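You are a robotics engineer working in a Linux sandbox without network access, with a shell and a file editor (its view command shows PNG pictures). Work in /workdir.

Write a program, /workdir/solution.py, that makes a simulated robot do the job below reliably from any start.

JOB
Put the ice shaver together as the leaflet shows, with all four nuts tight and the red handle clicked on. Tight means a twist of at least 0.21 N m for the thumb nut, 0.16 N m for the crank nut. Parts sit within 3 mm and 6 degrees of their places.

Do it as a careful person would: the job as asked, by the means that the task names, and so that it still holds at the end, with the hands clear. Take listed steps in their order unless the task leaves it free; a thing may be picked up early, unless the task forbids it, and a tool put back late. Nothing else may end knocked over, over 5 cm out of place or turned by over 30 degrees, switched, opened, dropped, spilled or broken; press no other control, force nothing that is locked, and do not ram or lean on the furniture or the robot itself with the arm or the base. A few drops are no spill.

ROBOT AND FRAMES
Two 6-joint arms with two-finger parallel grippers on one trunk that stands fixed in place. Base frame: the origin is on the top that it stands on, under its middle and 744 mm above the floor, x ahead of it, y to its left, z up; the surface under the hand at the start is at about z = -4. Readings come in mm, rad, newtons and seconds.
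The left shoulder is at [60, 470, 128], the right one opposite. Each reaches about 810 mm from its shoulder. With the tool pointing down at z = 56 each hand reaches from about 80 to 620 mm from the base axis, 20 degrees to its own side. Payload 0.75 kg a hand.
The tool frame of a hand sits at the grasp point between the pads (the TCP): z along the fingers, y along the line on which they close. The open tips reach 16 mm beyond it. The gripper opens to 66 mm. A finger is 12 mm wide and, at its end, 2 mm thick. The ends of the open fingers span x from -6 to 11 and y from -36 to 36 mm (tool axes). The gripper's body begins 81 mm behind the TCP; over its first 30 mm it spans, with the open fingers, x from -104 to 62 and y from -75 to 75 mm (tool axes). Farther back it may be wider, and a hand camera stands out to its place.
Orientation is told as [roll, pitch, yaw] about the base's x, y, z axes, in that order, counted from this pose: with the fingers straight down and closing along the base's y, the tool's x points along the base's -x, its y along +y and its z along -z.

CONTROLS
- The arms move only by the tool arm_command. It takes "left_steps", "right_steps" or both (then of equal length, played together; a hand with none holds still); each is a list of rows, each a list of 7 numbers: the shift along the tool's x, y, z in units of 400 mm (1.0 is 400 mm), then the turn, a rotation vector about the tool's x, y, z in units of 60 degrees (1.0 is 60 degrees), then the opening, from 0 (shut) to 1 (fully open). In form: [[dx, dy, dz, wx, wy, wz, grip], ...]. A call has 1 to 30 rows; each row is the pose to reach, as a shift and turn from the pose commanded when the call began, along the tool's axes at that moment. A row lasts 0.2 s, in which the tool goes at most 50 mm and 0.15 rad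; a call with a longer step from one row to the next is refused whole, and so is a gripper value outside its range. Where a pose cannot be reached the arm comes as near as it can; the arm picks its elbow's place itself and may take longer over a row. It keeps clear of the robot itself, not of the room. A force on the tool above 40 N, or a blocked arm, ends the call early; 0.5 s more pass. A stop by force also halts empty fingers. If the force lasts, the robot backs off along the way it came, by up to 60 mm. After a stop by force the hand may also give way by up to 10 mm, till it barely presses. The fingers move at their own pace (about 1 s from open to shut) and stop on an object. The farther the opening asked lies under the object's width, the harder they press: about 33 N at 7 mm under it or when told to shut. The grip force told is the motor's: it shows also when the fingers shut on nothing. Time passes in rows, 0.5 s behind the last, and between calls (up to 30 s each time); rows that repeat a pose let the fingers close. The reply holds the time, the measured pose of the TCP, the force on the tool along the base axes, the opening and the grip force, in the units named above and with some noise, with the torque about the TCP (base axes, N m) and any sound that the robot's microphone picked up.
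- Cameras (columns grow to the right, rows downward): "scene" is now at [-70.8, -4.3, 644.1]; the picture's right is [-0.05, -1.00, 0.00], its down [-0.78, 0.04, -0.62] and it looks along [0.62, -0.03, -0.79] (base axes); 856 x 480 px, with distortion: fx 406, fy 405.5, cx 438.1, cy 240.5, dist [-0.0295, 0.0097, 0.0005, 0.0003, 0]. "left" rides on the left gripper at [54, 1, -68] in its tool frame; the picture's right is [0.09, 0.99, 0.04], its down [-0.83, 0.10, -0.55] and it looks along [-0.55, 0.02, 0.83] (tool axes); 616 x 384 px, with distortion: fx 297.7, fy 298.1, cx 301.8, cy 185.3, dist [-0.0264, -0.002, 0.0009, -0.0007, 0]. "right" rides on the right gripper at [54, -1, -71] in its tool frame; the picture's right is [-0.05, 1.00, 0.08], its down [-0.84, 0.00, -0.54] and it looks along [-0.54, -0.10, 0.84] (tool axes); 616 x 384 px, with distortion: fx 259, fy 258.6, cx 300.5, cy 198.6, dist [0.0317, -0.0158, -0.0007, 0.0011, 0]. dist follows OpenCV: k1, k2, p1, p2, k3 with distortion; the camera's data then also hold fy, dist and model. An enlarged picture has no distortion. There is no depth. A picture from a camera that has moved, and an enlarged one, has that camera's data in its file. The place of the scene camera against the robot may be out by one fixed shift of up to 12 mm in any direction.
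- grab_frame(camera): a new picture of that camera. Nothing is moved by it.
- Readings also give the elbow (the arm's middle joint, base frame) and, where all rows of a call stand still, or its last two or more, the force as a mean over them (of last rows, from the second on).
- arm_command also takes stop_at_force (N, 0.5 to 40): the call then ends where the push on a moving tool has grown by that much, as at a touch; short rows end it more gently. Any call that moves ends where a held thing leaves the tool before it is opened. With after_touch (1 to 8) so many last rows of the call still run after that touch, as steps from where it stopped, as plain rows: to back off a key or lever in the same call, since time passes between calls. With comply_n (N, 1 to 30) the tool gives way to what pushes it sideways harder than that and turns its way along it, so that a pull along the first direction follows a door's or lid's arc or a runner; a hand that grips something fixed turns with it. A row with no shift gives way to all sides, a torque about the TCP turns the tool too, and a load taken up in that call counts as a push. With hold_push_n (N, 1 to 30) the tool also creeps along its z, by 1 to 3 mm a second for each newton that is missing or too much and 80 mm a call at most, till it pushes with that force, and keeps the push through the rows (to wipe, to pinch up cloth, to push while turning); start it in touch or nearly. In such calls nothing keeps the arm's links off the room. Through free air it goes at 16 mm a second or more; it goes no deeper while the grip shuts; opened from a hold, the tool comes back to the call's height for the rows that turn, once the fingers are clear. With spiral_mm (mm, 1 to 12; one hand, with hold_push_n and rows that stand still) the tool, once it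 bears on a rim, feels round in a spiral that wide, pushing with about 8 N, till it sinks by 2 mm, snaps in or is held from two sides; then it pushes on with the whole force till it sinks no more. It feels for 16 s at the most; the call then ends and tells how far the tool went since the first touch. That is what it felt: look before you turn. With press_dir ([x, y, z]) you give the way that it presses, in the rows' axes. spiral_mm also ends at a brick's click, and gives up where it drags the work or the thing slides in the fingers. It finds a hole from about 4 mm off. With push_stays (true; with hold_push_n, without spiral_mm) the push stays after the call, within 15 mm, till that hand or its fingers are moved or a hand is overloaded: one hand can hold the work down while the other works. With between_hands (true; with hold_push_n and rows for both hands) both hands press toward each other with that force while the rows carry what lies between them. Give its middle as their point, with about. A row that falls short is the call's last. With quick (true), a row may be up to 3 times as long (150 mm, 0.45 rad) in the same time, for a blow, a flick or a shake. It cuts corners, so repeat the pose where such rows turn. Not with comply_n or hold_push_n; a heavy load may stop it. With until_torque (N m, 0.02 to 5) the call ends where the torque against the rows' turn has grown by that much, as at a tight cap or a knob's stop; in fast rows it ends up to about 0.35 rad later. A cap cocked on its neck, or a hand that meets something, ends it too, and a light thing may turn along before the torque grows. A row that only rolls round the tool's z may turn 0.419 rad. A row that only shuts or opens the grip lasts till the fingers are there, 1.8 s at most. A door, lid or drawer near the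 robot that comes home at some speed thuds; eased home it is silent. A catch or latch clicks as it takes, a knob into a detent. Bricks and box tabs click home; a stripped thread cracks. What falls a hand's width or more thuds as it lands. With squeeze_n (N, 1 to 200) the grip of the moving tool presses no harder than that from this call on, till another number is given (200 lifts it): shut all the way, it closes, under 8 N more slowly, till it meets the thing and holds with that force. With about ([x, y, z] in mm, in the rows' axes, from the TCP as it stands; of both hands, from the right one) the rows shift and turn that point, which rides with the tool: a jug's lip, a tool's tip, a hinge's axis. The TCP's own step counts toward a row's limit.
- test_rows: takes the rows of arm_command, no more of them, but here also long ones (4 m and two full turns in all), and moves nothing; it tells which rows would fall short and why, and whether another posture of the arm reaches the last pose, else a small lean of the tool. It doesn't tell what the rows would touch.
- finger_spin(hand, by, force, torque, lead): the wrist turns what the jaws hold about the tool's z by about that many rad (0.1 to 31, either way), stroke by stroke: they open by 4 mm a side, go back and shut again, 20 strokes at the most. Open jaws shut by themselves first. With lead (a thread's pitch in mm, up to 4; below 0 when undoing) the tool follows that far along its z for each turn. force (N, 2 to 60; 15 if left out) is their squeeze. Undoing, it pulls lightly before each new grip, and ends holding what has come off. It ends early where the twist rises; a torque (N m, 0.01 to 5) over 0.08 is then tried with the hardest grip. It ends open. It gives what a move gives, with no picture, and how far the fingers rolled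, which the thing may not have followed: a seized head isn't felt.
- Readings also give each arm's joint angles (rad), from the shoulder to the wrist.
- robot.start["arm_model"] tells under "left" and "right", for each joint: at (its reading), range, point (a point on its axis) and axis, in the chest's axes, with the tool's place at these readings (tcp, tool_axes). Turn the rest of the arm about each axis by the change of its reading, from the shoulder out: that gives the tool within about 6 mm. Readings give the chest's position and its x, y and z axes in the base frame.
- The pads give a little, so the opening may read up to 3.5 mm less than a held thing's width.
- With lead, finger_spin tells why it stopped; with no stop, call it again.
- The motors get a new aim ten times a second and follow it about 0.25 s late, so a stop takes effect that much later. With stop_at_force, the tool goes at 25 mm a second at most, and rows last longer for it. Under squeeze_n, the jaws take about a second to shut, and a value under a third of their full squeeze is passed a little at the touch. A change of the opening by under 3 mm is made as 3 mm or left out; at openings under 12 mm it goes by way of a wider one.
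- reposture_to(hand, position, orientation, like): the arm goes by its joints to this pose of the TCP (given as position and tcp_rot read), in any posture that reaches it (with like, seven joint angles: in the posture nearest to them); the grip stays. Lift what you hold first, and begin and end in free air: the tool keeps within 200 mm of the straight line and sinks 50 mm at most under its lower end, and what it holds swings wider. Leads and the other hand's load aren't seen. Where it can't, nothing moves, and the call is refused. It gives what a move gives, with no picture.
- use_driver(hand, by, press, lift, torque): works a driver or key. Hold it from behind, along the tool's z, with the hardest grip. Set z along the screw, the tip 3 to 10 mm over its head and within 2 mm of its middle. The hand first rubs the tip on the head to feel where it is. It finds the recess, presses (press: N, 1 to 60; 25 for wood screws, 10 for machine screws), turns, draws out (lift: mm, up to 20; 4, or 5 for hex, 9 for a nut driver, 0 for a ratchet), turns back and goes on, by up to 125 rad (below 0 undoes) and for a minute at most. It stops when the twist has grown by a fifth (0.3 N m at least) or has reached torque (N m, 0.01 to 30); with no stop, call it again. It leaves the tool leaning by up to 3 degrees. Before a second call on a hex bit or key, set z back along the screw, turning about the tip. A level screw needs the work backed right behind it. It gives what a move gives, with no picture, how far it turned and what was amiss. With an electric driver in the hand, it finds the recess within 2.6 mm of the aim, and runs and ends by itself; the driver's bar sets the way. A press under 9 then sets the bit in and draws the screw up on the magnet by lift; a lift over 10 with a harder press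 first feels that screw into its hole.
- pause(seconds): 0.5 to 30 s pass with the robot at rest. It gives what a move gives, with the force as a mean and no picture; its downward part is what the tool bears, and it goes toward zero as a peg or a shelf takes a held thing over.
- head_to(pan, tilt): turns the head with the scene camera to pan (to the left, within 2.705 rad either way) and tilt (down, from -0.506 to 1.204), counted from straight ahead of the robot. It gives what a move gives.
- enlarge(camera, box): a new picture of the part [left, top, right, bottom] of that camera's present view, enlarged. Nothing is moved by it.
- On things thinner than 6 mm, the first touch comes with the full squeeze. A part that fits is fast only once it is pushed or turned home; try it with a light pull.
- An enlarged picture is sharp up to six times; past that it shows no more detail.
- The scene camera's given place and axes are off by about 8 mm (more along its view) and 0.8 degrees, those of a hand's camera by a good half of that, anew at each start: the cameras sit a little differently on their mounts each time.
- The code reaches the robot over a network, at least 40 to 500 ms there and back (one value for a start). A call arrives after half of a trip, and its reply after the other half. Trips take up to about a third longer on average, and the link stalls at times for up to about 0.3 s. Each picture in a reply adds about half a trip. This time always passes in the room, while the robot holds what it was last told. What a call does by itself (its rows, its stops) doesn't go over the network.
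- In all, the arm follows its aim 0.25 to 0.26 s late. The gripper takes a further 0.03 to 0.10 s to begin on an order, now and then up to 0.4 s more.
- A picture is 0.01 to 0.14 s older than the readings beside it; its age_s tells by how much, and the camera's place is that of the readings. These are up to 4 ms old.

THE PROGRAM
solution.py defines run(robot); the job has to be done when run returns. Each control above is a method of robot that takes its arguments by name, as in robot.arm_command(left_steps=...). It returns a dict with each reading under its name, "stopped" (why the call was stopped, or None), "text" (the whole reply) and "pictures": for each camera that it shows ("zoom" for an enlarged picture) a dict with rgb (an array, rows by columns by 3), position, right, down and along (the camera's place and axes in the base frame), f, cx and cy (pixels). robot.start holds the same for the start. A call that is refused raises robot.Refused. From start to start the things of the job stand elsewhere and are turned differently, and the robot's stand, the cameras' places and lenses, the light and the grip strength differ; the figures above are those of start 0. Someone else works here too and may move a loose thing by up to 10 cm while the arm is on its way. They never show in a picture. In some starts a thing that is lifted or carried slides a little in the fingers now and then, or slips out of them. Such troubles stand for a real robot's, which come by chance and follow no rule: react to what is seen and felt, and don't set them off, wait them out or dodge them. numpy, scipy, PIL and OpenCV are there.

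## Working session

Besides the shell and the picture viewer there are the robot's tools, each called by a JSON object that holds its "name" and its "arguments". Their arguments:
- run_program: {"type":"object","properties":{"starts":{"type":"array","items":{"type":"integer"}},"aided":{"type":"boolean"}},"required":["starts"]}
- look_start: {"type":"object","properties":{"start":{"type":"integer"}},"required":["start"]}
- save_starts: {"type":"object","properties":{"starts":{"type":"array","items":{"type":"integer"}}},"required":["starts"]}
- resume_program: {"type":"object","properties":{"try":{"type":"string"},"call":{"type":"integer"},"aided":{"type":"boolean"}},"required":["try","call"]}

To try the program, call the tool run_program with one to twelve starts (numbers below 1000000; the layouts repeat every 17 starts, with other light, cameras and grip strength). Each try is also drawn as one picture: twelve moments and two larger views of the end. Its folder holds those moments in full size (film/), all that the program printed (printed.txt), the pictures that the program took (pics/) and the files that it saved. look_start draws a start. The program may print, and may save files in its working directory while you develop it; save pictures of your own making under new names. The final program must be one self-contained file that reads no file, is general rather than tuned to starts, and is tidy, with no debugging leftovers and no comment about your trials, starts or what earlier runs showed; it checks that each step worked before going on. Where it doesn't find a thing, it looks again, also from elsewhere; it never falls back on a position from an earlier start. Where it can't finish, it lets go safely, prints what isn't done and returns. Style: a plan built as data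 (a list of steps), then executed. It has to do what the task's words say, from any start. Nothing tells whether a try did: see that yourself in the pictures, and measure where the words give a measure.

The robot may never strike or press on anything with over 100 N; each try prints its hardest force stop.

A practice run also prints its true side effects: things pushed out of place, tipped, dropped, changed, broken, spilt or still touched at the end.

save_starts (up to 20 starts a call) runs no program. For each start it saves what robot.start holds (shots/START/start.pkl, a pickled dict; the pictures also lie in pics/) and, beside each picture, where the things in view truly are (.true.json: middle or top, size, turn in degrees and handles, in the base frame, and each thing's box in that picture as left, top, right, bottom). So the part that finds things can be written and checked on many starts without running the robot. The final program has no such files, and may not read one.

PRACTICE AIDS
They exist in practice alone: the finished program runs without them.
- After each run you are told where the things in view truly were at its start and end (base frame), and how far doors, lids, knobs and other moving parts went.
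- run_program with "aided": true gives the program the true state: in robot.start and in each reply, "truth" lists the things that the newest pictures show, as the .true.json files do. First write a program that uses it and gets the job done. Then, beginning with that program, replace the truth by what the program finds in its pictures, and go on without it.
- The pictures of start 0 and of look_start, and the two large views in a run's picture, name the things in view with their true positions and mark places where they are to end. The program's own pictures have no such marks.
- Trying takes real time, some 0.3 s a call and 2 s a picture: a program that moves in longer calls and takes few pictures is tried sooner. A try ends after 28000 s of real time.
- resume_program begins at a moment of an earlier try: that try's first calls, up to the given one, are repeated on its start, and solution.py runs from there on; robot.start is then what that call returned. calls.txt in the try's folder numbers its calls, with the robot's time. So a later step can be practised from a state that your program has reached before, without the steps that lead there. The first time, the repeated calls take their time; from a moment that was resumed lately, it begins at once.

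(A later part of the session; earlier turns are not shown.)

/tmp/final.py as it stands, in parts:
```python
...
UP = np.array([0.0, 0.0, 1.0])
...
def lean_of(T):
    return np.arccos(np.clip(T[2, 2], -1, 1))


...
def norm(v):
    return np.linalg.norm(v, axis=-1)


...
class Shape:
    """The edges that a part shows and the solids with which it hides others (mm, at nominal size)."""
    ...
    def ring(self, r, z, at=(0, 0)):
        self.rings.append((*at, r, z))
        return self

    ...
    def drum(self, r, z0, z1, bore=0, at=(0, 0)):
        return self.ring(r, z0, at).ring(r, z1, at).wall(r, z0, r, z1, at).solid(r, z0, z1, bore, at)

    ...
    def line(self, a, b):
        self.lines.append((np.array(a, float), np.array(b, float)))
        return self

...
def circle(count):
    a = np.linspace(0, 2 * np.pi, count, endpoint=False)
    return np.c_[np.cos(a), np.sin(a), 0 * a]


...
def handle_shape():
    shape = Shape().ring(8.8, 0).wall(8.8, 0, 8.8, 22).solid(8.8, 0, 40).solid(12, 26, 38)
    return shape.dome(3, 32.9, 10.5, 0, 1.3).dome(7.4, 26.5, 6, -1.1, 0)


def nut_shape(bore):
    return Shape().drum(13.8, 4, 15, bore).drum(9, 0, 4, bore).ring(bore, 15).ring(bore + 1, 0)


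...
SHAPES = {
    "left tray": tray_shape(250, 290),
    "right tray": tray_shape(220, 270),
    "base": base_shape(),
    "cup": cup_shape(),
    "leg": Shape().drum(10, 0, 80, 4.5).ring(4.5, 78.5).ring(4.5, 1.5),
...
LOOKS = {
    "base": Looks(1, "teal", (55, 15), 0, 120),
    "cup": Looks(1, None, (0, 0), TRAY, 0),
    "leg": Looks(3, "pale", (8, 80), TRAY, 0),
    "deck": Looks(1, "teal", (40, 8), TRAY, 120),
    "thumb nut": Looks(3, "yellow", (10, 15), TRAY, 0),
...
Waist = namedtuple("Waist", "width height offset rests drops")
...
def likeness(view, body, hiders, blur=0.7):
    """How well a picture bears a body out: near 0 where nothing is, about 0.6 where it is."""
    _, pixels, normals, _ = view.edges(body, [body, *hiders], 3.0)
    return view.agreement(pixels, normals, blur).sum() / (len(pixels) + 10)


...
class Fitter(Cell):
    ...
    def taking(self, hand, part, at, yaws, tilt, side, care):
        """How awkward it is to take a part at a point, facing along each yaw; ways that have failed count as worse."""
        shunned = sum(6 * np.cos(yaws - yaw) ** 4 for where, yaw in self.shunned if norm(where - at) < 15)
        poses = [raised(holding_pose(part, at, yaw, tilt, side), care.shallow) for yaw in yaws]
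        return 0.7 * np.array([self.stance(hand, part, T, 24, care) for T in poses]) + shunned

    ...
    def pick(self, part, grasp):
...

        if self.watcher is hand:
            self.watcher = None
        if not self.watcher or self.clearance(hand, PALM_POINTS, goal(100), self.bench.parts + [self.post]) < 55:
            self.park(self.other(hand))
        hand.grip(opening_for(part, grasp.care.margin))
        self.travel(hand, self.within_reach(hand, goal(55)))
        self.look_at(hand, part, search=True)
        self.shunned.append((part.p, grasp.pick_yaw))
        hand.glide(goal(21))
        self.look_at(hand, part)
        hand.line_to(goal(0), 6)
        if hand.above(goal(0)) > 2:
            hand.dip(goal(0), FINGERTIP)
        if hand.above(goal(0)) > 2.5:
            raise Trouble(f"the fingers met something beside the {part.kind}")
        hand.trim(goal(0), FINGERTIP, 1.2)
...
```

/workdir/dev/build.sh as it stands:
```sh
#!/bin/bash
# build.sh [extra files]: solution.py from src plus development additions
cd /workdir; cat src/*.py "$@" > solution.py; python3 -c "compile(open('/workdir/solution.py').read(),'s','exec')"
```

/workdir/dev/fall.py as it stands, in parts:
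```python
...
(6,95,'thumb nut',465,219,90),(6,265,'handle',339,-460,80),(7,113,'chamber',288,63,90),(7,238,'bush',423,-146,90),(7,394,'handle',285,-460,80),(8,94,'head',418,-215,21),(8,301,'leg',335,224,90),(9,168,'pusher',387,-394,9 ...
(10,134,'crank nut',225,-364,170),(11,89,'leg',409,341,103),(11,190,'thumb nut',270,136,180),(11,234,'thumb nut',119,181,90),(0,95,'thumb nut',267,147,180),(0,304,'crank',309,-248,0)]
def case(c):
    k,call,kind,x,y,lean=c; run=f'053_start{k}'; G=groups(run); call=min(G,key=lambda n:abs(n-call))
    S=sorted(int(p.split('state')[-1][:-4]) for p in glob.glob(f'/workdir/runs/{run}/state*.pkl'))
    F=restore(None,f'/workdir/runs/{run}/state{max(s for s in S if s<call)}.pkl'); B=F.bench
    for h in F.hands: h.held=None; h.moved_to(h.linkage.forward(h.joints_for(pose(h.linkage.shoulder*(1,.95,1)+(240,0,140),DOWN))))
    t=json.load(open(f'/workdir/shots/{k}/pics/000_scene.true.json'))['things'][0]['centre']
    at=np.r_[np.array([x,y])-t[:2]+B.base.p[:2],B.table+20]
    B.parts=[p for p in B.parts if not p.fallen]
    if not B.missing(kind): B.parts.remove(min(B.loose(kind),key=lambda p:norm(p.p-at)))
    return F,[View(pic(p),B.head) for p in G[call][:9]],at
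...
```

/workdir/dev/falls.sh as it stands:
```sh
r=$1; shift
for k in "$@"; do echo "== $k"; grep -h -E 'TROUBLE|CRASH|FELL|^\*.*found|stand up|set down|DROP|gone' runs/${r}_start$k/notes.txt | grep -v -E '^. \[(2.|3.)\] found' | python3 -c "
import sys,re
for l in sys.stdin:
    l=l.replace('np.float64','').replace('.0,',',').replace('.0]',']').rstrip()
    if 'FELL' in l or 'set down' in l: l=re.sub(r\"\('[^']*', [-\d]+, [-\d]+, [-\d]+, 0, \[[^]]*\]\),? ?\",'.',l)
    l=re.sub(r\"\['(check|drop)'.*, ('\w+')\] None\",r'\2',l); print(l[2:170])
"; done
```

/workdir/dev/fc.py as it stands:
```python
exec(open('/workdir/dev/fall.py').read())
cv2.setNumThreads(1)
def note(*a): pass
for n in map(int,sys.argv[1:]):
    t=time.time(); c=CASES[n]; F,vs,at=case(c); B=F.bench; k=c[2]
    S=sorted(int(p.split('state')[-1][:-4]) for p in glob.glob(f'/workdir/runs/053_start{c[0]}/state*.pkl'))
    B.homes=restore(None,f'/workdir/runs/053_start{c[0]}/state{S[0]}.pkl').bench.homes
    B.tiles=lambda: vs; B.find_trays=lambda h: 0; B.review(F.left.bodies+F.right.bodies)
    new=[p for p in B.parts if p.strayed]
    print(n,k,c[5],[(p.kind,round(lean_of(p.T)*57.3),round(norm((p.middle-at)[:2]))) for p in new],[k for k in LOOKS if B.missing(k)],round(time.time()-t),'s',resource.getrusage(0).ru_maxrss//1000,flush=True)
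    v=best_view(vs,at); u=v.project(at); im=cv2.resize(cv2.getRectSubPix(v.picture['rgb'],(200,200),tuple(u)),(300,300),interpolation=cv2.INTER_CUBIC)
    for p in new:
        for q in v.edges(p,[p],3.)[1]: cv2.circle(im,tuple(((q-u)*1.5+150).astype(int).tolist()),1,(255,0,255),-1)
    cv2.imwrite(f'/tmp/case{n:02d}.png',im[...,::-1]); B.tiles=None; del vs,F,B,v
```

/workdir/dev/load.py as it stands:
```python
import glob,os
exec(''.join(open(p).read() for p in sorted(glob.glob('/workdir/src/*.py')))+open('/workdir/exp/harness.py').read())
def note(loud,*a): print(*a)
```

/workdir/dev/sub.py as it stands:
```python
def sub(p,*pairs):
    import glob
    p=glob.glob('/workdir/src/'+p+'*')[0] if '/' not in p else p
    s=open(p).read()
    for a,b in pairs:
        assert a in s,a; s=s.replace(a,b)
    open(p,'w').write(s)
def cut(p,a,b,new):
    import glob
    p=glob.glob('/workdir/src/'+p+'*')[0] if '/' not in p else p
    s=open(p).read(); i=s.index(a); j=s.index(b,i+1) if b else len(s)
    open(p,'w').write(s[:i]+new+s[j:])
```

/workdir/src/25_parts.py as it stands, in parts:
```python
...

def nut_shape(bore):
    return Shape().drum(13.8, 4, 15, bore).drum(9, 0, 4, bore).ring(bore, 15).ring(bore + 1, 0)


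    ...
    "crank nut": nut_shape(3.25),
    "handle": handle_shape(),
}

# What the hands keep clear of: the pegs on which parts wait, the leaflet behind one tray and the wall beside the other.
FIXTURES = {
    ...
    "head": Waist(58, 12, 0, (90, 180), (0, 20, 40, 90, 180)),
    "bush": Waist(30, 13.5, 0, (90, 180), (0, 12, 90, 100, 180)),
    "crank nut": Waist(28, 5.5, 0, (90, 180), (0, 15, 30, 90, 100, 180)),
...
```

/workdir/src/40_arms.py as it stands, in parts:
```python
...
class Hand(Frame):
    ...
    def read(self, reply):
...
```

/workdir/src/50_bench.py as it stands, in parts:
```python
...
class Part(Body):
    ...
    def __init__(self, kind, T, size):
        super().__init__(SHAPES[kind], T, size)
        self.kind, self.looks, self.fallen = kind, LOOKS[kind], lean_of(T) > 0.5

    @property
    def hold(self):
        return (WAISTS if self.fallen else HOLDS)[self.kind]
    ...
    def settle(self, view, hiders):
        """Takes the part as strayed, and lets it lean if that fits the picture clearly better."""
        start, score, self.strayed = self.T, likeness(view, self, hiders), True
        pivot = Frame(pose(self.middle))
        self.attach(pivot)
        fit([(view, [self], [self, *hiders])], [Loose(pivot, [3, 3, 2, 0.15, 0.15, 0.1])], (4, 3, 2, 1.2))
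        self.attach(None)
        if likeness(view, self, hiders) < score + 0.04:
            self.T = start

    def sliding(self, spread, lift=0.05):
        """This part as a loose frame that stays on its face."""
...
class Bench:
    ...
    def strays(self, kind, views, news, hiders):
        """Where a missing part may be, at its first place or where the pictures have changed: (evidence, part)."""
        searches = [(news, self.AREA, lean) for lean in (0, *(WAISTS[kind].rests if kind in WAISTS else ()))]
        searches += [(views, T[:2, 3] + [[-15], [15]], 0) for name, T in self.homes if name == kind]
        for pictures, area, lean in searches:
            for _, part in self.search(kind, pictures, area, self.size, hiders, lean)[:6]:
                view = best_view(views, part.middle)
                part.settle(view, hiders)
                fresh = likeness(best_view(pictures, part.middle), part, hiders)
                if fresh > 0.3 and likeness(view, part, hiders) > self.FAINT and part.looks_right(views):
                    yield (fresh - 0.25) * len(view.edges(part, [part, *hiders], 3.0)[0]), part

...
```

{"name": "run_program", "arguments": {"starts": [0,1,2,3,4,6,7,8], "aided": true}}

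```text
start 0: the program ran to its end; ended at 445 s after 287 calls; force stops 0; side effects: none; picture: runs/055_start0/film.png
truly, at the start (base frame, mm): shaver base middle [351.0, -42.0, 53.0], turned -94.0 degrees; steel ice cup middle [420.0, -330.0, 29.0], turned -54.0 degrees; shaver leg middle [450.0, 342.0, 43.0], turned 14.0 degrees; shaver leg middle [392.0, 310.0, 43.0], turned -58.0 degrees; shaver leg middle [320.0, 347.0, 43.0], turned -179.0 degrees; shaver deck middle [402.0, 197.0, 16.0], turned -52.0 degrees; grating disc middle [415.0, -221.0, 12.0], turned 89.0 degrees; ice chamber middle [277.0, 139.0, 34.0], turned 128.0 degrees; spiked pusher middle [416.0, -401.0, 62.0], turned 128.0 degrees; chamber head middle [341.0, -349.0, 14.0], turned 174.0 degrees; brass bush middle [358.0, -229.0, 15.0], turned 71.0 degrees; crank arm middle [304.0, -253.0, 24.0], turned -98.0 degrees; thumb nut middle [271.0, -331.0, 11.0], turned -20.0 degrees; thumb nut middle [266.0, 274.0, 11.0], turned -10.0 degrees; thumb nut middle [281.0, 225.0, 11.0], turned 10.0 degrees; crank nut middle [264.0, 319.0, 11.0], turned -90.0 degrees
truly, at the end (base frame, mm): 
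drop thumb nut:130: the leg is not where it was
stand thumb nut:130: the thumb nut is not where it was
stand thumb nut:130: the thumb nut is not where it was
stand thumb nut:130: the thumb nut is not where it was

start 1: the program ran to its end; ended at 254 s after 167 calls; force stops 0; side effects: none; picture: runs/055_start1/film.png
truly, at the start (base frame, mm): shaver base middle [332.0, -61.0, 63.0], turned -92.0 degrees; steel ice cup middle [265.0, 102.0, 36.0], turned 145.0 degrees; shaver leg middle [446.0, 347.0, 51.0], turned -154.0 degrees; shaver leg middle [364.0, 317.0, 51.0], turned 102.0 degrees; shaver leg middle [314.0, 325.0, 51.0], turned -174.0 degrees; shaver deck middle [383.0, 166.0, 22.0], turned 94.0 degrees; grating disc middle [298.0, -367.0, 17.0], turned 81.0 degrees; ice chamber middle [385.0, -321.0, 42.0], turned -146.0 degrees; spiked pusher middle [391.0, -427.0, 72.0], turned 148.0 degrees; chamber head middle [408.0, -231.0, 20.0], turned -162.0 degrees; brass bush middle [334.0, -229.0, 21.0], turned 32.0 degrees; crank arm middle [278.0, -233.0, 31.0], turned -103.0 degrees; thumb nut middle [242.0, 341.0, 16.0], turned -47.0 degrees; thumb nut middle [245.0, -337.0, 16.0], turned 73.0 degrees; thumb nut middle [233.0, 275.0, 16.0], turned -151.0 degrees; crank nut middle [253.0, 221.0, 16.0], turned 179.0 degrees
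truly, at the end (base frame, mm):

start 2: the program ran to its end; ended at 888 s after 611 calls; force stops 0; side effects: none; picture: runs/055_start2/film.png
truly, at the start (base frame, mm): shaver base middle [322.0, -89.0, 55.0], turned -97.0 degrees; steel ice cup middle [285.0, 87.0, 29.0], turned -100.0 degrees; shaver leg middle [489.0, 268.0, 44.0], turned -114.0 degrees; shaver leg middle [427.0, 301.0, 44.0], turned 155.0 degrees; shaver leg middle [371.0, 308.0, 44.0], turned -1.0 degrees; shaver deck middle [426.0, 115.0, 15.0], turned -95.0 degrees; grating disc middle [378.0, -264.0, 10.0], turned -86.0 degrees; ice chamber middle [381.0, -345.0, 34.0], turned -2.0 degrees; spiked pusher middle [378.0, -470.0, 64.0], turned 71.0 degrees; chamber head middle [307.0, -358.0, 13.0], turned -54.0 degrees; brass bush middle [320.0, -266.0, 14.0], turned -85.0 degrees; crank arm middle [252.0, -292.0, 24.0], turned -91.0 degrees; thumb nut middle [341.0, 282.0, 10.0], turned -173.0 degrees; thumb nut middle [299.0, 258.0, 10.0], turned 22.0 degrees; thumb nut middle [301.0, 175.0, 10.0], turned -87.0 degrees; crank nut middle [243.0, -377.0, 10.0], turned -151.0 degrees
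truly, at the end (base frame, mm): shaver base middle [322.0, -89.0, 55.0], turned -97.0 degrees; steel ice cup middle [285.0, 87.0, 29.0], turned -100.0 degrees; shaver leg middle [489.0, 268.0, 44.0], turned -114.0 degrees; shaver leg middle [427.0, 301.0, 44.0], turned 155.0 degrees; shaver leg middle [371.0, 308.0, 44.0], turned -1.0 degrees; shaver deck middle [426.0, 115.0, 15.0], turned -95.0 degrees; grating disc middle [378.0, -264.0, 10.0], turned -86.0 degrees; ice chamber middle [380.0, -345.0, 34.0], turned -2.0 degrees; spiked pusher middle [107.0, 7.0, 52.0], turned -137.0 degrees; chamber head middle [307.0, -359.0, 13.0], turned -54.0 degrees; brass bush middle [104.0, -163.0, 7.0], turned 52.0 degrees; crank arm middle [252.0, -292.0, 24.0], turned -91.0 degrees; thumb nut middle [341.0, 282.0, 10.0], turned -173.0 degrees; thumb nut middle [299.0, 258.0, 10.0], turned 22.0 degrees; thumb nut middle [301.0, 175.0, 10.0], turned -87.0 degrees; crank nut middle [243.0, -377.0, 10.0], turned -151.0 degrees
drop bush:130: the right arm stopped: stopped in row 1 (right hand): the held thing left the tool; the commanded pose is now the measured one
drop bush:130: no bush is in sight
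drop bush:130: no bush is in sight
stand bush:130: no bush is in sight
stand bush:130: no bush is in sight
stand bush:130: no bush is in sight
stand pusher:0: the pusher is not seen in the hand
stand pusher:0: the pusher is not seen in the hand

start 3: the program ran to its end; ended at 455 s after 274 calls; force stops 0; side effects: none; picture: runs/055_start3/film.png
truly, at the start (base frame, mm): shaver base middle [381.0, -70.0, 60.0], turned -82.0 degrees; steel ice cup middle [294.0, 93.0, 34.0], turned -89.0 degrees; shaver leg middle [449.0, 339.0, 49.0], turned -80.0 degrees; shaver leg middle [410.0, 329.0, 49.0], turned 128.0 degrees; shaver leg middle [365.0, 333.0, 49.0], turned 141.0 degrees; shaver deck middle [426.0, 183.0, 20.0], turned -85.0 degrees; grating disc middle [440.0, -275.0, 14.0], turned -167.0 degrees; ice chamber middle [429.0, -356.0, 39.0], turned -142.0 degrees; spiked pusher middle [440.0, -433.0, 70.0], turned 54.0 degrees; chamber head middle [356.0, -387.0, 17.0], turned 32.0 degrees; brass bush middle [367.0, -268.0, 18.0], turned -141.0 degrees; crank arm middle [302.0, -271.0, 28.0], turned -91.0 degrees; thumb nut middle [276.0, 317.0, 14.0], turned -170.0 degrees; thumb nut middle [291.0, 267.0, 14.0], turned -58.0 degrees; thumb nut middle [278.0, -385.0, 14.0], turned -72.0 degrees; crank nut middle [264.0, 202.0, 14.0], turned 123.0 degrees
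truly, at the end (base frame, mm): 
stand leg:0: the fingers met something beside the leg
stand leg:0: the fingers met something beside the leg

start 4: the program ran to its end; ended at 257 s after 169 calls; force stops 0; side effects: none; picture: runs/055_start4/film.png
truly, at the start (base frame, mm): shaver base middle [313.0, -34.0, 53.0], turned -104.0 degrees; steel ice cup middle [251.0, 128.0, 30.0], turned 135.0 degrees; shaver leg middle [389.0, 313.0, 43.0], turned 30.0 degrees; shaver leg middle [338.0, 304.0, 43.0], turned -31.0 degrees; shaver leg middle [283.0, 326.0, 43.0], turned 3.0 degrees; shaver deck middle [361.0, 181.0, 17.0], turned 97.0 degrees; grating disc middle [410.0, -254.0, 13.0], turned 12.0 degrees; ice chamber middle [373.0, -350.0, 34.0], turned -173.0 degrees; spiked pusher middle [348.0, -427.0, 61.0], turned -163.0 degrees; chamber head middle [304.0, -333.0, 16.0], turned -40.0 degrees; brass bush middle [337.0, -235.0, 16.0], turned 58.0 degrees; crank arm middle [272.0, -244.0, 25.0], turned -104.0 degrees; thumb nut middle [231.0, 328.0, 12.0], turned 5.0 degrees; thumb nut middle [224.0, 277.0, 12.0], turned 140.0 degrees; thumb nut middle [234.0, -330.0, 12.0], turned 87.0 degrees; crank nut middle [235.0, 222.0, 12.0], turned -159.0 degrees
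truly, at the end (base frame, mm): shaver base middle [313.0, -34.0, 53.0], turned -104.0 degrees; steel ice cup middle [241.0, 119.0, 30.0], turned 123.0 degrees; shaver leg middle [389.0, 312.0, 43.0], turned 30.0 degrees; shaver leg middle [338.0, 304.0, 43.0], turned -31.0 degrees; shaver leg middle [283.0, 326.0, 43.0], turned 3.0 degrees; shaver deck middle [361.0, 181.0, 17.0], turned 97.0 degrees; grating disc middle [410.0, -255.0, 13.0], turned 12.0 degrees; ice chamber middle [373.0, -351.0, 34.0], turned -173.0 degrees; spiked pusher middle [128.0, -180.0, 51.0], turned -127.0 degrees; chamber head middle [304.0, -333.0, 16.0], turned -40.0 degrees; brass bush middle [337.0, -235.0, 16.0], turned 58.0 degrees; crank arm middle [272.0, -244.0, 25.0], turned -104.0 degrees; thumb nut middle [231.0, 328.0, 12.0], turned 5.0 degrees; thumb nut middle [224.0, 277.0, 12.0], turned 140.0 degrees; thumb nut middle [234.0, -331.0, 12.0], turned 86.0 degrees; crank nut middle [235.0, 222.0, 12.0], turned -159.0 degrees

start 6: the program ran to its end; ended at 226 s after 171 calls; force stops 0; side effects: none; picture: runs/055_start6/film.png
truly, at the start (base frame, mm): shaver base middle [357.0, -115.0, 55.0], turned -77.0 degrees; steel ice cup middle [295.0, 62.0, 31.0], turned 41.0 degrees; shaver leg middle [436.0, 258.0, 44.0], turned -162.0 degrees; shaver leg middle [381.0, 283.0, 44.0], turned -107.0 degrees; shaver leg middle [336.0, 259.0, 44.0], turned 149.0 degrees; shaver deck middle [410.0, 135.0, 18.0], turned 88.0 degrees; grating disc middle [454.0, -319.0, 13.0], turned -49.0 degrees; ice chamber middle [454.0, -388.0, 36.0], turned 141.0 degrees; spiked pusher middle [417.0, -476.0, 63.0], turned -129.0 degrees; chamber head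 middle [371.0, -379.0, 16.0], turned -144.0 degrees; brass bush middle [388.0, -298.0, 17.0], turned -123.0 degrees; crank arm middle [323.0, -318.0, 26.0], turned -94.0 degrees; thumb nut middle [295.0, 260.0, 13.0], turned 52.0 degrees; thumb nut middle [287.0, 220.0, 13.0], turned 45.0 degrees; thumb nut middle [303.0, -398.0, 13.0], turned -34.0 degrees; crank nut middle [264.0, 169.0, 13.0], turned 57.0 degrees
truly, at the end (base frame, mm): shaver base middle [357.0, -115.0, 55.0], turned -77.0 degrees; steel ice cup middle [295.0, 62.0, 31.0], turned 41.0 degrees; shaver leg middle [436.0, 258.0, 44.0], turned -162.0 degrees; shaver leg middle [381.0, 283.0, 44.0], turned -107.0 degrees; shaver leg middle [336.0, 259.0, 44.0], turned 149.0 degrees; shaver deck middle [410.0, 135.0, 18.0], turned 88.0 degrees; grating disc middle [453.0, -318.0, 13.0], turned -46.0 degrees; ice chamber middle [454.0, -388.0, 36.0], turned 141.0 degrees; spiked pusher middle [417.0, -476.0, 63.0], turned -129.0 degrees; chamber head middle [371.0, -379.0, 16.0], turned -144.0 degrees; brass bush middle [388.0, -298.0, 17.0], turned -123.0 degrees; crank arm middle [323.0, -318.0, 26.0], turned -94.0 degrees; thumb nut middle [295.0, 260.0, 13.0], turned 52.0 degrees; thumb nut middle [287.0, 220.0, 13.0], turned 45.0 degrees; thumb nut middle [303.0, -398.0, 13.0], turned -34.0 degrees; crank nut middle [264.0, 169.0, 13.0], turned 57.0 degrees

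start 7: the program ran to its end; ended at 437 s after 236 calls; force stops 0; side effects: none; picture: runs/055_start7/film.png
truly, at the start (base frame, mm): shaver base middle [381.0, -116.0, 58.0], turned -87.0 degrees; steel ice cup middle [439.0, -365.0, 31.0], turned -121.0 degrees; shaver leg middle [484.0, 248.0, 46.0], turned 137.0 degrees; shaver leg middle [422.0, 259.0, 46.0], turned 46.0 degrees; shaver leg middle [361.0, 294.0, 46.0], turned 57.0 degrees; shaver deck middle [435.0, 109.0, 17.0], turned 88.0 degrees; grating disc middle [458.0, -285.0, 12.0], turned -42.0 degrees; ice chamber middle [304.0, 48.0, 36.0], turned 178.0 degrees; spiked pusher middle [430.0, -474.0, 67.0], turned -129.0 degrees; chamber head middle [363.0, -410.0, 15.0], turned -99.0 degrees; brass bush middle [375.0, -280.0, 15.0], turned -24.0 degrees; crank arm middle [303.0, -301.0, 26.0], turned -95.0 degrees; thumb nut middle [301.0, 277.0, 11.0], turned -52.0 degrees; thumb nut middle [285.0, 201.0, 11.0], turned 94.0 degrees; thumb nut middle [302.0, 141.0, 11.0], turned -110.0 degrees; crank nut middle [273.0, -410.0, 11.0], turned -52.0 degrees
truly, at the end (base frame, mm): 
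stand handle:0: the right arm stopped: out of reach
stand handle:0: the right arm stopped: out of reach
stand handle:0: the right arm stopped: out of reach

start 8: the program ran to its end; ended at 278 s after 171 calls; force stops 0; side effects: none; picture: runs/055_start8/film.png
truly, at the start (base frame, mm): shaver base middle [345.0, -134.0, 53.0], turned -92.0 degrees; steel ice cup middle [269.0, 52.0, 29.0], turned -44.0 degrees; shaver leg middle [423.0, 241.0, 42.0], turned -153.0 degrees; shaver leg middle [360.0, 243.0, 42.0], turned -83.0 degrees; shaver leg middle [321.0, 235.0, 42.0], turned -130.0 degrees; shaver deck middle [370.0, 113.0, 16.0], turned 97.0 degrees; grating disc middle [325.0, -404.0, 11.0], turned -174.0 degrees; ice chamber middle [400.0, -415.0, 33.0], turned 76.0 degrees; spiked pusher middle [394.0, -485.0, 61.0], turned -60.0 degrees; chamber head middle [408.0, -334.0, 14.0], turned -71.0 degrees; brass bush middle [323.0, -307.0, 14.0], turned 49.0 degrees; crank arm middle [281.0, -328.0, 24.0], turned -95.0 degrees; thumb nut middle [265.0, 194.0, 11.0], turned 117.0 degrees; thumb nut middle [255.0, -436.0, 11.0], turned -106.0 degrees; thumb nut middle [241.0, 140.0, 11.0], turned -75.0 degrees; crank nut middle [254.0, 237.0, 11.0], turned 71.0 degrees
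truly, at the end (base frame, mm): shaver base middle [345.0, -134.0, 53.0], turned -92.0 degrees; steel ice cup middle [269.0, 52.0, 29.0], turned -44.0 degrees; shaver leg middle [423.0, 241.0, 42.0], turned -153.0 degrees; shaver leg middle [360.0, 243.0, 42.0], turned -83.0 degrees; shaver leg middle [321.0, 235.0, 42.0], turned -130.0 degrees; shaver deck middle [370.0, 113.0, 16.0], turned 97.0 degrees; grating disc middle [325.0, -404.0, 11.0], turned -174.0 degrees; ice chamber middle [400.0, -415.0, 33.0], turned 76.0 degrees; spiked pusher middle [394.0, -485.0, 61.0], turned -60.0 degrees; chamber head middle [137.0, -84.0, 6.0], turned -45.0 degrees; brass bush middle [323.0, -307.0, 14.0], turned 49.0 degrees; crank arm middle [281.0, -320.0, 24.0], turned -85.0 degrees; thumb nut middle [265.0, 194.0, 11.0], turned 117.0 degrees; thumb nut middle [255.0, -436.0, 11.0], turned -106.0 degrees; thumb nut middle [241.0, 140.0, 11.0], turned -75.0 degrees; crank nut middle [254.0, 237.0, 11.0], turned 71.0 degrees
```

```bash
cd /workdir; sort -k3 -n /tmp/mem.txt | tail -1; bash dev/falls.sh 055 0 2 3 7 | cut -c1-170
```

```text
Mem:            3984        2067        1557          13         606        1916
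== 0
[75] TROUBLE drop thumb nut:130 'the leg is not where it was') 'expect_near'
[102] found thumb nut 33.4 [337.88 435.37   7.14] 165 {82: 5.64, 0: 16.63, 165: 33.4}
[102] FELL thumb nut:130 [..('mb nut', 333, 447, -177, 167, [-3, 19])]
[109] stand up thumb nut 165.0 90.01 [ 124.99 -174.73    7.24]
[130] set down [ 0.63 -1.4   0.85] 99.22 [..('mb nut', 135, -174, 116, 104, [-5, 27])]
[148] found thumb nut 15.66 [ 124.85 -181.99    5.89] 165 {165: 15.66}
[154] stand up thumb nut 164.97 90.01 [125.   175.34  10.52]
[159] TROUBLE stand thumb nut:130 'the thumb nut is not where it was') 'look_at'
[173] gone thumb nut 0.31 [ 123.43 -180.91    7.83]
[173] found thumb nut 15.58 [ 124.88 -182.05    5.9 ] 166 {166: 15.58}
[179] stand up thumb nut 166.39 90.01 [125.   175.16   9.84]
[184] TROUBLE stand thumb nut:130 'the thumb nut is not where it was') 'look_at'
[198] gone thumb nut 0.27 [ 122.64 -181.67   10.58]
[198] found thumb nut 15.54 [ 124.76 -182.16    6.16] 166 {11: 12.5, 166: 15.54}
[204] stand up thumb nut 165.91 90.01 [125.   175.21  10.02]
[209] TROUBLE stand thumb nut:130 'the thumb nut is not where it was') 'look_at'
[228] DROP leg 50 90.32
[244] gone thumb nut 0.17 [ 117.84 -180.89   -2.66]
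[244] found leg 52.57 [335.66 356.46  12.64] 93 {90: 22.36, 93: 52.57}
[244] found thumb nut 15.92 [ 127.12 -182.34    4.84] 164 {13: 13.11, 165: 15.78, 164: 15.92}
[244] FELL leg:90 [..('er leg', 331, 330, 177, 87, [0, 29])]
[250] stand up leg 93.27 0.0 [125.   180.    -8.27]
[270] set down [ 1.71  1.85 -0.19] 0.82 [..('er leg', 129, 189, -21, 179, [-4, 74])]
[287] gone thumb nut 0.34 [ 127.09 -182.6     4.84]
[287] found leg 67.37 [126.48 182.52  -8.2 ] 0 {0: 67.37}
== 2
[76] TROUBLE drop bush:130 'the right arm stopped: stopped in row 1 (right hand): the held thing left the tool; the commanded pose is now the measured one') 'send'
[93] found bush 32.17 [ 371.21 -313.65   14.03] 180 {21: 11.1, 180: 32.17}
[100] stand up bush 180.01 100.01 [ 125.   -166.15    1.61]
[121] set down [ 0.33 -0.69  0.07] 99.43 [('s bush', 107, -174, -17, 99, [-12, 33])]
[181] TROUBLE drop bush:130 'no bush is in sight') 'look_for'
[238] TROUBLE drop bush:130 'no bush is in sight') 'look_for'
[253] FELL bush:130 [('s bush', 104, -163, 52, 68, [-15, 29])]
[295] TROUBLE stand bush:130 'no bush is in sight') 'look_for'
[352] TROUBLE stand bush:130 'no bush is in sight') 'look_for'
[409] TROUBLE stand bush:130 'no bush is in sight') 'look_for'
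[441] gone handle 0.07 [ 282.75 -465.01   -9.56]
[441] found pusher 34.19 [ 310.71 -471.82    9.16] 102 {102: 34.19}
[441] found handle 23.84 [ 258.19 -470.67   -9.47] 0 {80: 6.38, 93: 13.41, 0: 23.84}
[441] FELL pusher:0 [('pusher', 276, -518, 29, 107, [-35, 62])]
[450] stand up pusher 102.01 102.01 [125.   -24.8    9.67]
[471] set down [ 0.18 -0.91 -1.1 ] 101.5 [('pusher', 107, -77, 28, 102, [-36, 53])]
[488] gone handle 0.53 [ 258.1  -470.62   -9.47]
[488] found pusher 35.65 [127.8  -25.5    9.26] 102 {102: 35.65}
[488] found handle 23.08 [ 258.23 -470.84   -9.7 ] 0 {0: 23.08}
[495] stand up pusher 102.01 102.01 [125.   245.2    9.67]
[509] TROUBLE stand pusher:0 'the pusher is not seen in the hand') 'look_in_hand'
[524] gone handle 0.53 [ 258.25 -470.85   -9.7 ]
[524] found handle 23.13 [ 258.38 -471.     -9.85] 0 {0: 23.13}
[528] TROUBLE stand pusher:0 'the pusher is not seen in the hand') ['recover', 'set_down', 'look_in_hand'] None
[542] gone handle 0.52 [ 258.19 -470.86   -9.85]
[542] found handle 22.78 [ 258.27 -470.91   -9.77] 0 {0: 22.78}
[548] set down [-0.43 -0.63 -1.56] 102.82 [('pusher', 110, 195, 39, 101, [-32, 51])]
[565] gone handle 0.53 [ 258.18 -470.85   -9.77]
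[565] found pusher 42.25 [123.16 246.05   9.6 ] 102 {102: 42.25}
[565] found handle 23.48 [ 258.34 -470.99   -9.85] 0 {0: 23.48}
[573] stand up pusher 102.01 0.0 [125.    -0.   -17.94]
[593] set down [-0.86  0.82 -0.03] 0.26 [.]
[611] gone handle 0.54 [ 258.3  -470.92   -9.85]
[611] found pusher 110.43 [124.57   1.64 -18.51] 0 {0: 110.43}
[611] found handle 22.88 [ 258.41 -471.03   -9.84] 0 {0: 22.88}
== 3
[77] DROP crank nut 50 90.43
[93] found crank nut 19.23 [277.78 196.49  21.76] 28 {90: 17.81, 27: 18.39, 28: 19.23}
[93] FELL crank nut:90 [('nk nut', 265, 204, -32, 90, [0, 42])]
[122] gone crank nut 0.45 [277.88 196.54  21.76]
[122] found leg 64.16 [389.   382.26  21.97] 90 {90: 64.16, 103: 35.07}
[122] found crank nut 22.52 [277.97 197.68  21.39] 30 {90: 18.57, 30: 22.52}
[122] FELL leg:0 [..('er leg', 423, 405, -78, 90, [-7, 21])]
[129] stand up leg 90.01 90.01 [145.   -23.38  22.25]
[139] TROUBLE stand leg:0 'the fingers met something beside the leg') 'pick'
[153] gone leg 0.7 [389.27 382.44  21.74]
[153] gone crank nut 0.49 [278.02 197.61  21.39]
[153] found leg 64.39 [389.03 382.28  21.94] 90 {90: 64.39}
[153] found crank nut 22.98 [276.03 196.4   24.81] 29 {28: 5.38, 90: 18.16, 27: 18.49, 29: 22.98}
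[160] stand up leg 90.01 90.01 [145.   -23.38  22.25]
[170] TROUBLE stand leg:0 'the fingers met something beside the leg') 'pick'
[184] gone leg 0.7 [389.24 382.42  21.78]
[184] gone crank nut 0.47 [276.17 196.37  24.81]
[184] found leg 64.52 [388.99 382.24  21.99] 90 {90: 64.52}
[184] found crank nut 19.46 [276.08 195.79  24.88] 28 {27: 17.68, 90: 17.32, 28: 19.46}
[191] stand up leg 90.01 90.01 [145.   -23.38  22.25]
[213] set down [ 1.53 -1.41  0.47] 90.07 [..('er leg', 142, -57, 180, 90, [-7, 22])]
[231] gone crank nut 0.45 [275.78 196.02  24.88]
[231] found leg 61.71 [ 145.84 -110.98   22.21] 90 {90: 61.71}
[231] found crank nut 24.41 [276.07 196.53  24.76] 30 {28: 20.5, 90: 18.32, 30: 24.41}
[236] stand up leg 90.01 0.0 [125.   180.    11.51]
[257] set down [-0.3   1.7   0.45] 0.88 [..('er leg', 119, 191, 159, 179, [-3, 83])]
[274] gone crank nut 0.5 [276.17 196.46  24.76]
[274] found leg 73.48 [125.41 181.4   11.27] 0 {0: 73.48}
[274] found crank nut 24.06 [277.4  197.35  22.26] 29 {27: 5.64, 90: 18.18, 28: 20.34, 29: 24.06}
== 7
[78] DROP chamber 50 90.36
[94] found chamber 35.4 [316.31  66.96  35.21] 90 {90: 35.4}
[94] FELL chamber:90 [('hamber', 288, 47, -38, 90, [-10, 77]), .]
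[101] stand up chamber 90.01 0.0 [ 125.   -180.     -5.47]
[122] set down [-1.03 -0.5  -1.45] 0.82 [('hamber', 116, -174, -86, 180, [-6, 62]), .]
[139] found chamber 106.88 [ 123.38 -179.2    -6.51] 0 {0: 106.88}
[168] gone chamber 0.57 [ 123.32 -179.26   -6.51]
[168] found chamber 107.48 [ 123.43 -179.24   -6.62] 0 {0: 107.48}
[168] found handle 32.72 [ 207.77 -481.15    8.46] 90 {80: 6.5, 65: 8.92, 90: 32.72}
[168] FELL handle:0 []
[174] stand up handle 89.67 0.0 [165.   -90.    -5.47]
[180] TROUBLE stand handle:0 'the right arm stopped: out of reach') 'send'
[196] gone chamber 0.57 [ 123.34 -179.3    -6.62]
[196] gone handle 0.61 [ 207.95 -480.97    7.97]
[196] found chamber 106.58 [ 123.34 -179.2    -6.44] 0 {0: 106.58}
[196] found handle 32.76 [ 207.93 -481.38    8.15] 90 {90: 32.76}
[202] stand up handle 89.52 0.0 [165.   -90.    -5.47]
[208] TROUBLE stand handle:0 'the right arm stopped: out of reach') 'send'
[224] gone chamber 0.56 [ 123.28 -179.26   -6.44]
[224] gone handle 0.6 [ 208.02 -481.1     7.8 ]
[224] found chamber 106.19 [ 123.38 -179.22   -6.51] 0 {0: 106.19}
[224] found handle 32.6 [ 207.8  -481.18    8.44] 90 {80: 6.19, 90: 32.6}
[230] stand up handle 89.73 0.0 [165.   -90.    -5.47]
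[236] TROUBLE stand handle:0 'the right arm stopped: out of reach') 'send'
```

```bash
cd /workdir; grep -h '!!' runs/055_start7/notes.txt | sed -n '2,3p' | cut -c1-400; grep -E '^(179|180) ' runs/055_start7/moves.txt | cut -c1-200; python3 - <<'E'
exec(open('/workdir/dev/sub.py').read())
sub('25',('''def nut_shape(bore):
    return Shape().drum(13.8, 4, 15, bore).drum(9, 0, 4, bore).ring(bore, 15).ring(bore + 1, 0)
''','''def nut_shape(bore, knurls=0):
    shape = Shape().drum(13.8, 4, 15, bore).drum(9, 0, 4, bore).ring(bore, 15).ring(bore + 1, 0)
    for out in circle(knurls) * 13.8:
        shape.line(out + UP * 5, out + UP * 14)
    return shape
'''),('''    "handle": handle_shape(),
}
''','''    "handle": handle_shape(),
}
LYING_SHAPES = {**SHAPES, "thumb nut": nut_shape(4.25, 20), "crank nut": nut_shape(3.25, 20)}
'''),('Waist(30, 13.5, 0, (90, 180), (0, 12, 90, 100, 180))','Waist(30, 13.5, 0, (68, 90, 180), (0, 12, 68, 90, 100, 180))'))
sub('50',('''        self.kind, self.looks, self.fallen = kind, LOOKS[kind], lean_of(T) > 0.5
''','''        self.kind, self.looks, self.fallen = kind, LOOKS[kind], lean_of(T) > 0.5
        if self.lying:
            self.shape = LYING_SHAPES[kind]
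'''),
('''        if likeness(view, self, hiders) < score + 0.04:
            self.T = start
''','''        if likeness(view, self, hiders) < score + 0.04:
            self.T = start
        return abs(lean_of(self.T) - lean_of(start))
'''),('if that fits the picture clearly better."""','if that fits the picture clearly better. Tells by how much."""'),
('''                part.settle(view, hiders)
''','''                askew = part.settle(view, hiders)
'''),('yield (fresh - 0.25) *','yield (fresh - 0.25) * (1 - askew) *'))
sub('/workdir/dev/fall.py',("(0,304,'crank',309,-248,0)]","(0,304,'crank',309,-248,0),(100,148,'thumb nut',135,-174,90),(102,253,'bush',104,-163,68),(103,93,'crank nut',265,204,90),(100,102,'thumb nut',333,447,167)]"),("run=f'053_start{k}'; G","run=f'{\"055\" if k>99 else \"053\"}_start{k%100}'; k%=100; G"))
sub('/workdir/dev/fc.py',("053_start{c[0]}","053_start{c[0]%100}"))
E
(python3 dev/fc.py 30 32 16 11 26 > /tmp/a.txt 2>&1 &  python3 dev/fc.py 31 33 10 27 14 2 3 4 19 > /tmp/b.txt 2>&1; wait); sort -n /tmp/a.txt /tmp/b.txt | cut -c1-150
```

```text
* [180] !! arm_command ["right hand out of reach, approached as far as the arm can: row 3 (row 3: the arm would meet the robot's body; short by 7.0 mm and 0.0 rad)"]
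* [208] !! arm_command ["right hand out of reach, approached as far as the arm can: row 3 (row 3: the arm would meet the robot's body; short by 11.0 mm and 0.0 rad)"]
180 right 4 tip [ 209.8 -451.6   41.4] q [ 0.88  0.08  2.35 -0.48  1.28 -0.46] lag [0. 0. 0. 0. 0. 0.] F [1.3 1.1 3.3] [-0.07  0.15  0.  ] 40.6 t 321.4 follow
2 bush 180 [('bush', 180, 1)] [] 11 s 282
3 bush 90 [('bush', 90, 12)] [] 11 s 282
4 bush 90 [('bush', 90, 3)] [] 11 s 282
10 crank nut 90 [('crank nut', 90, 2)] [] 27 s 282
11 crank nut 180 [('crank nut', 180, 3)] [] 29 s 287
14 thumb nut 5 [('thumb nut', 0, 2)] [] 22 s 282
16 thumb nut 90 [('crank nut', 0, 215)] ['thumb nut'] 36 s 268
19 bush 90 [('bush', 90, 0), ('chamber', 90, 250)] [] 53 s 282
26 thumb nut 180 [('leg', 78, 254), ('thumb nut', 180, 2)] [] 35 s 287
27 thumb nut 90 [('leg', 78, 337), ('thumb nut', 90, 2)] [] 33 s 282
30 thumb nut 90 [('thumb nut', 90, 9)] [] 23 s 267
31 bush 68 [('bush', 68, 2)] [] 10 s 256
32 crank nut 90 [('crank nut', 90, 7)] [] 27 s 268
33 thumb nut 167 [('thumb nut', 165, 13)] [] 23 s 267
```

```bash
cd /workdir; python3 - <<'E'
exec(open('/workdir/dev/sub.py').read())
sub('70',('''        shunned = sum(6 * np.cos(yaws - yaw) ** 4 for where, yaw in self.shunned if norm(where - at) < 15)
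''','''        shunned = sum((6 if abs(tilt - failed.tilt) > 0.3 else 10) * np.cos(yaws - failed.pick_yaw) ** 4
                      for where, failed in self.shunned if norm(where - at) < 15)
'''),('self.shunned.append((part.p, grasp.pick_yaw))','self.shunned.append((part.p, grasp))'))
E
python3 dev/final.py | tail -2; dev/build.sh exp/harness.py; rm -rf old/src_056; cp -r src old/src_056; timeout 200 python3 dev/dry.py 0 0 4 | cut -c1-200
```

```text
undefined set()
2288 lines; long: []
4 cu:R30 le:L0 le:R10 le:L10 le:L20 de:L20 tn:L30 s0/286 tn:L0 s6/172 tn:R0 s0/286 di:R0 ch:R10 pu:R20 he:R20 bu:R20 cr:R20 cn:L30 ha:R20 s6/183 428 32 (np.float64(3.2), 'put thumb nut 2 onto i left f
```

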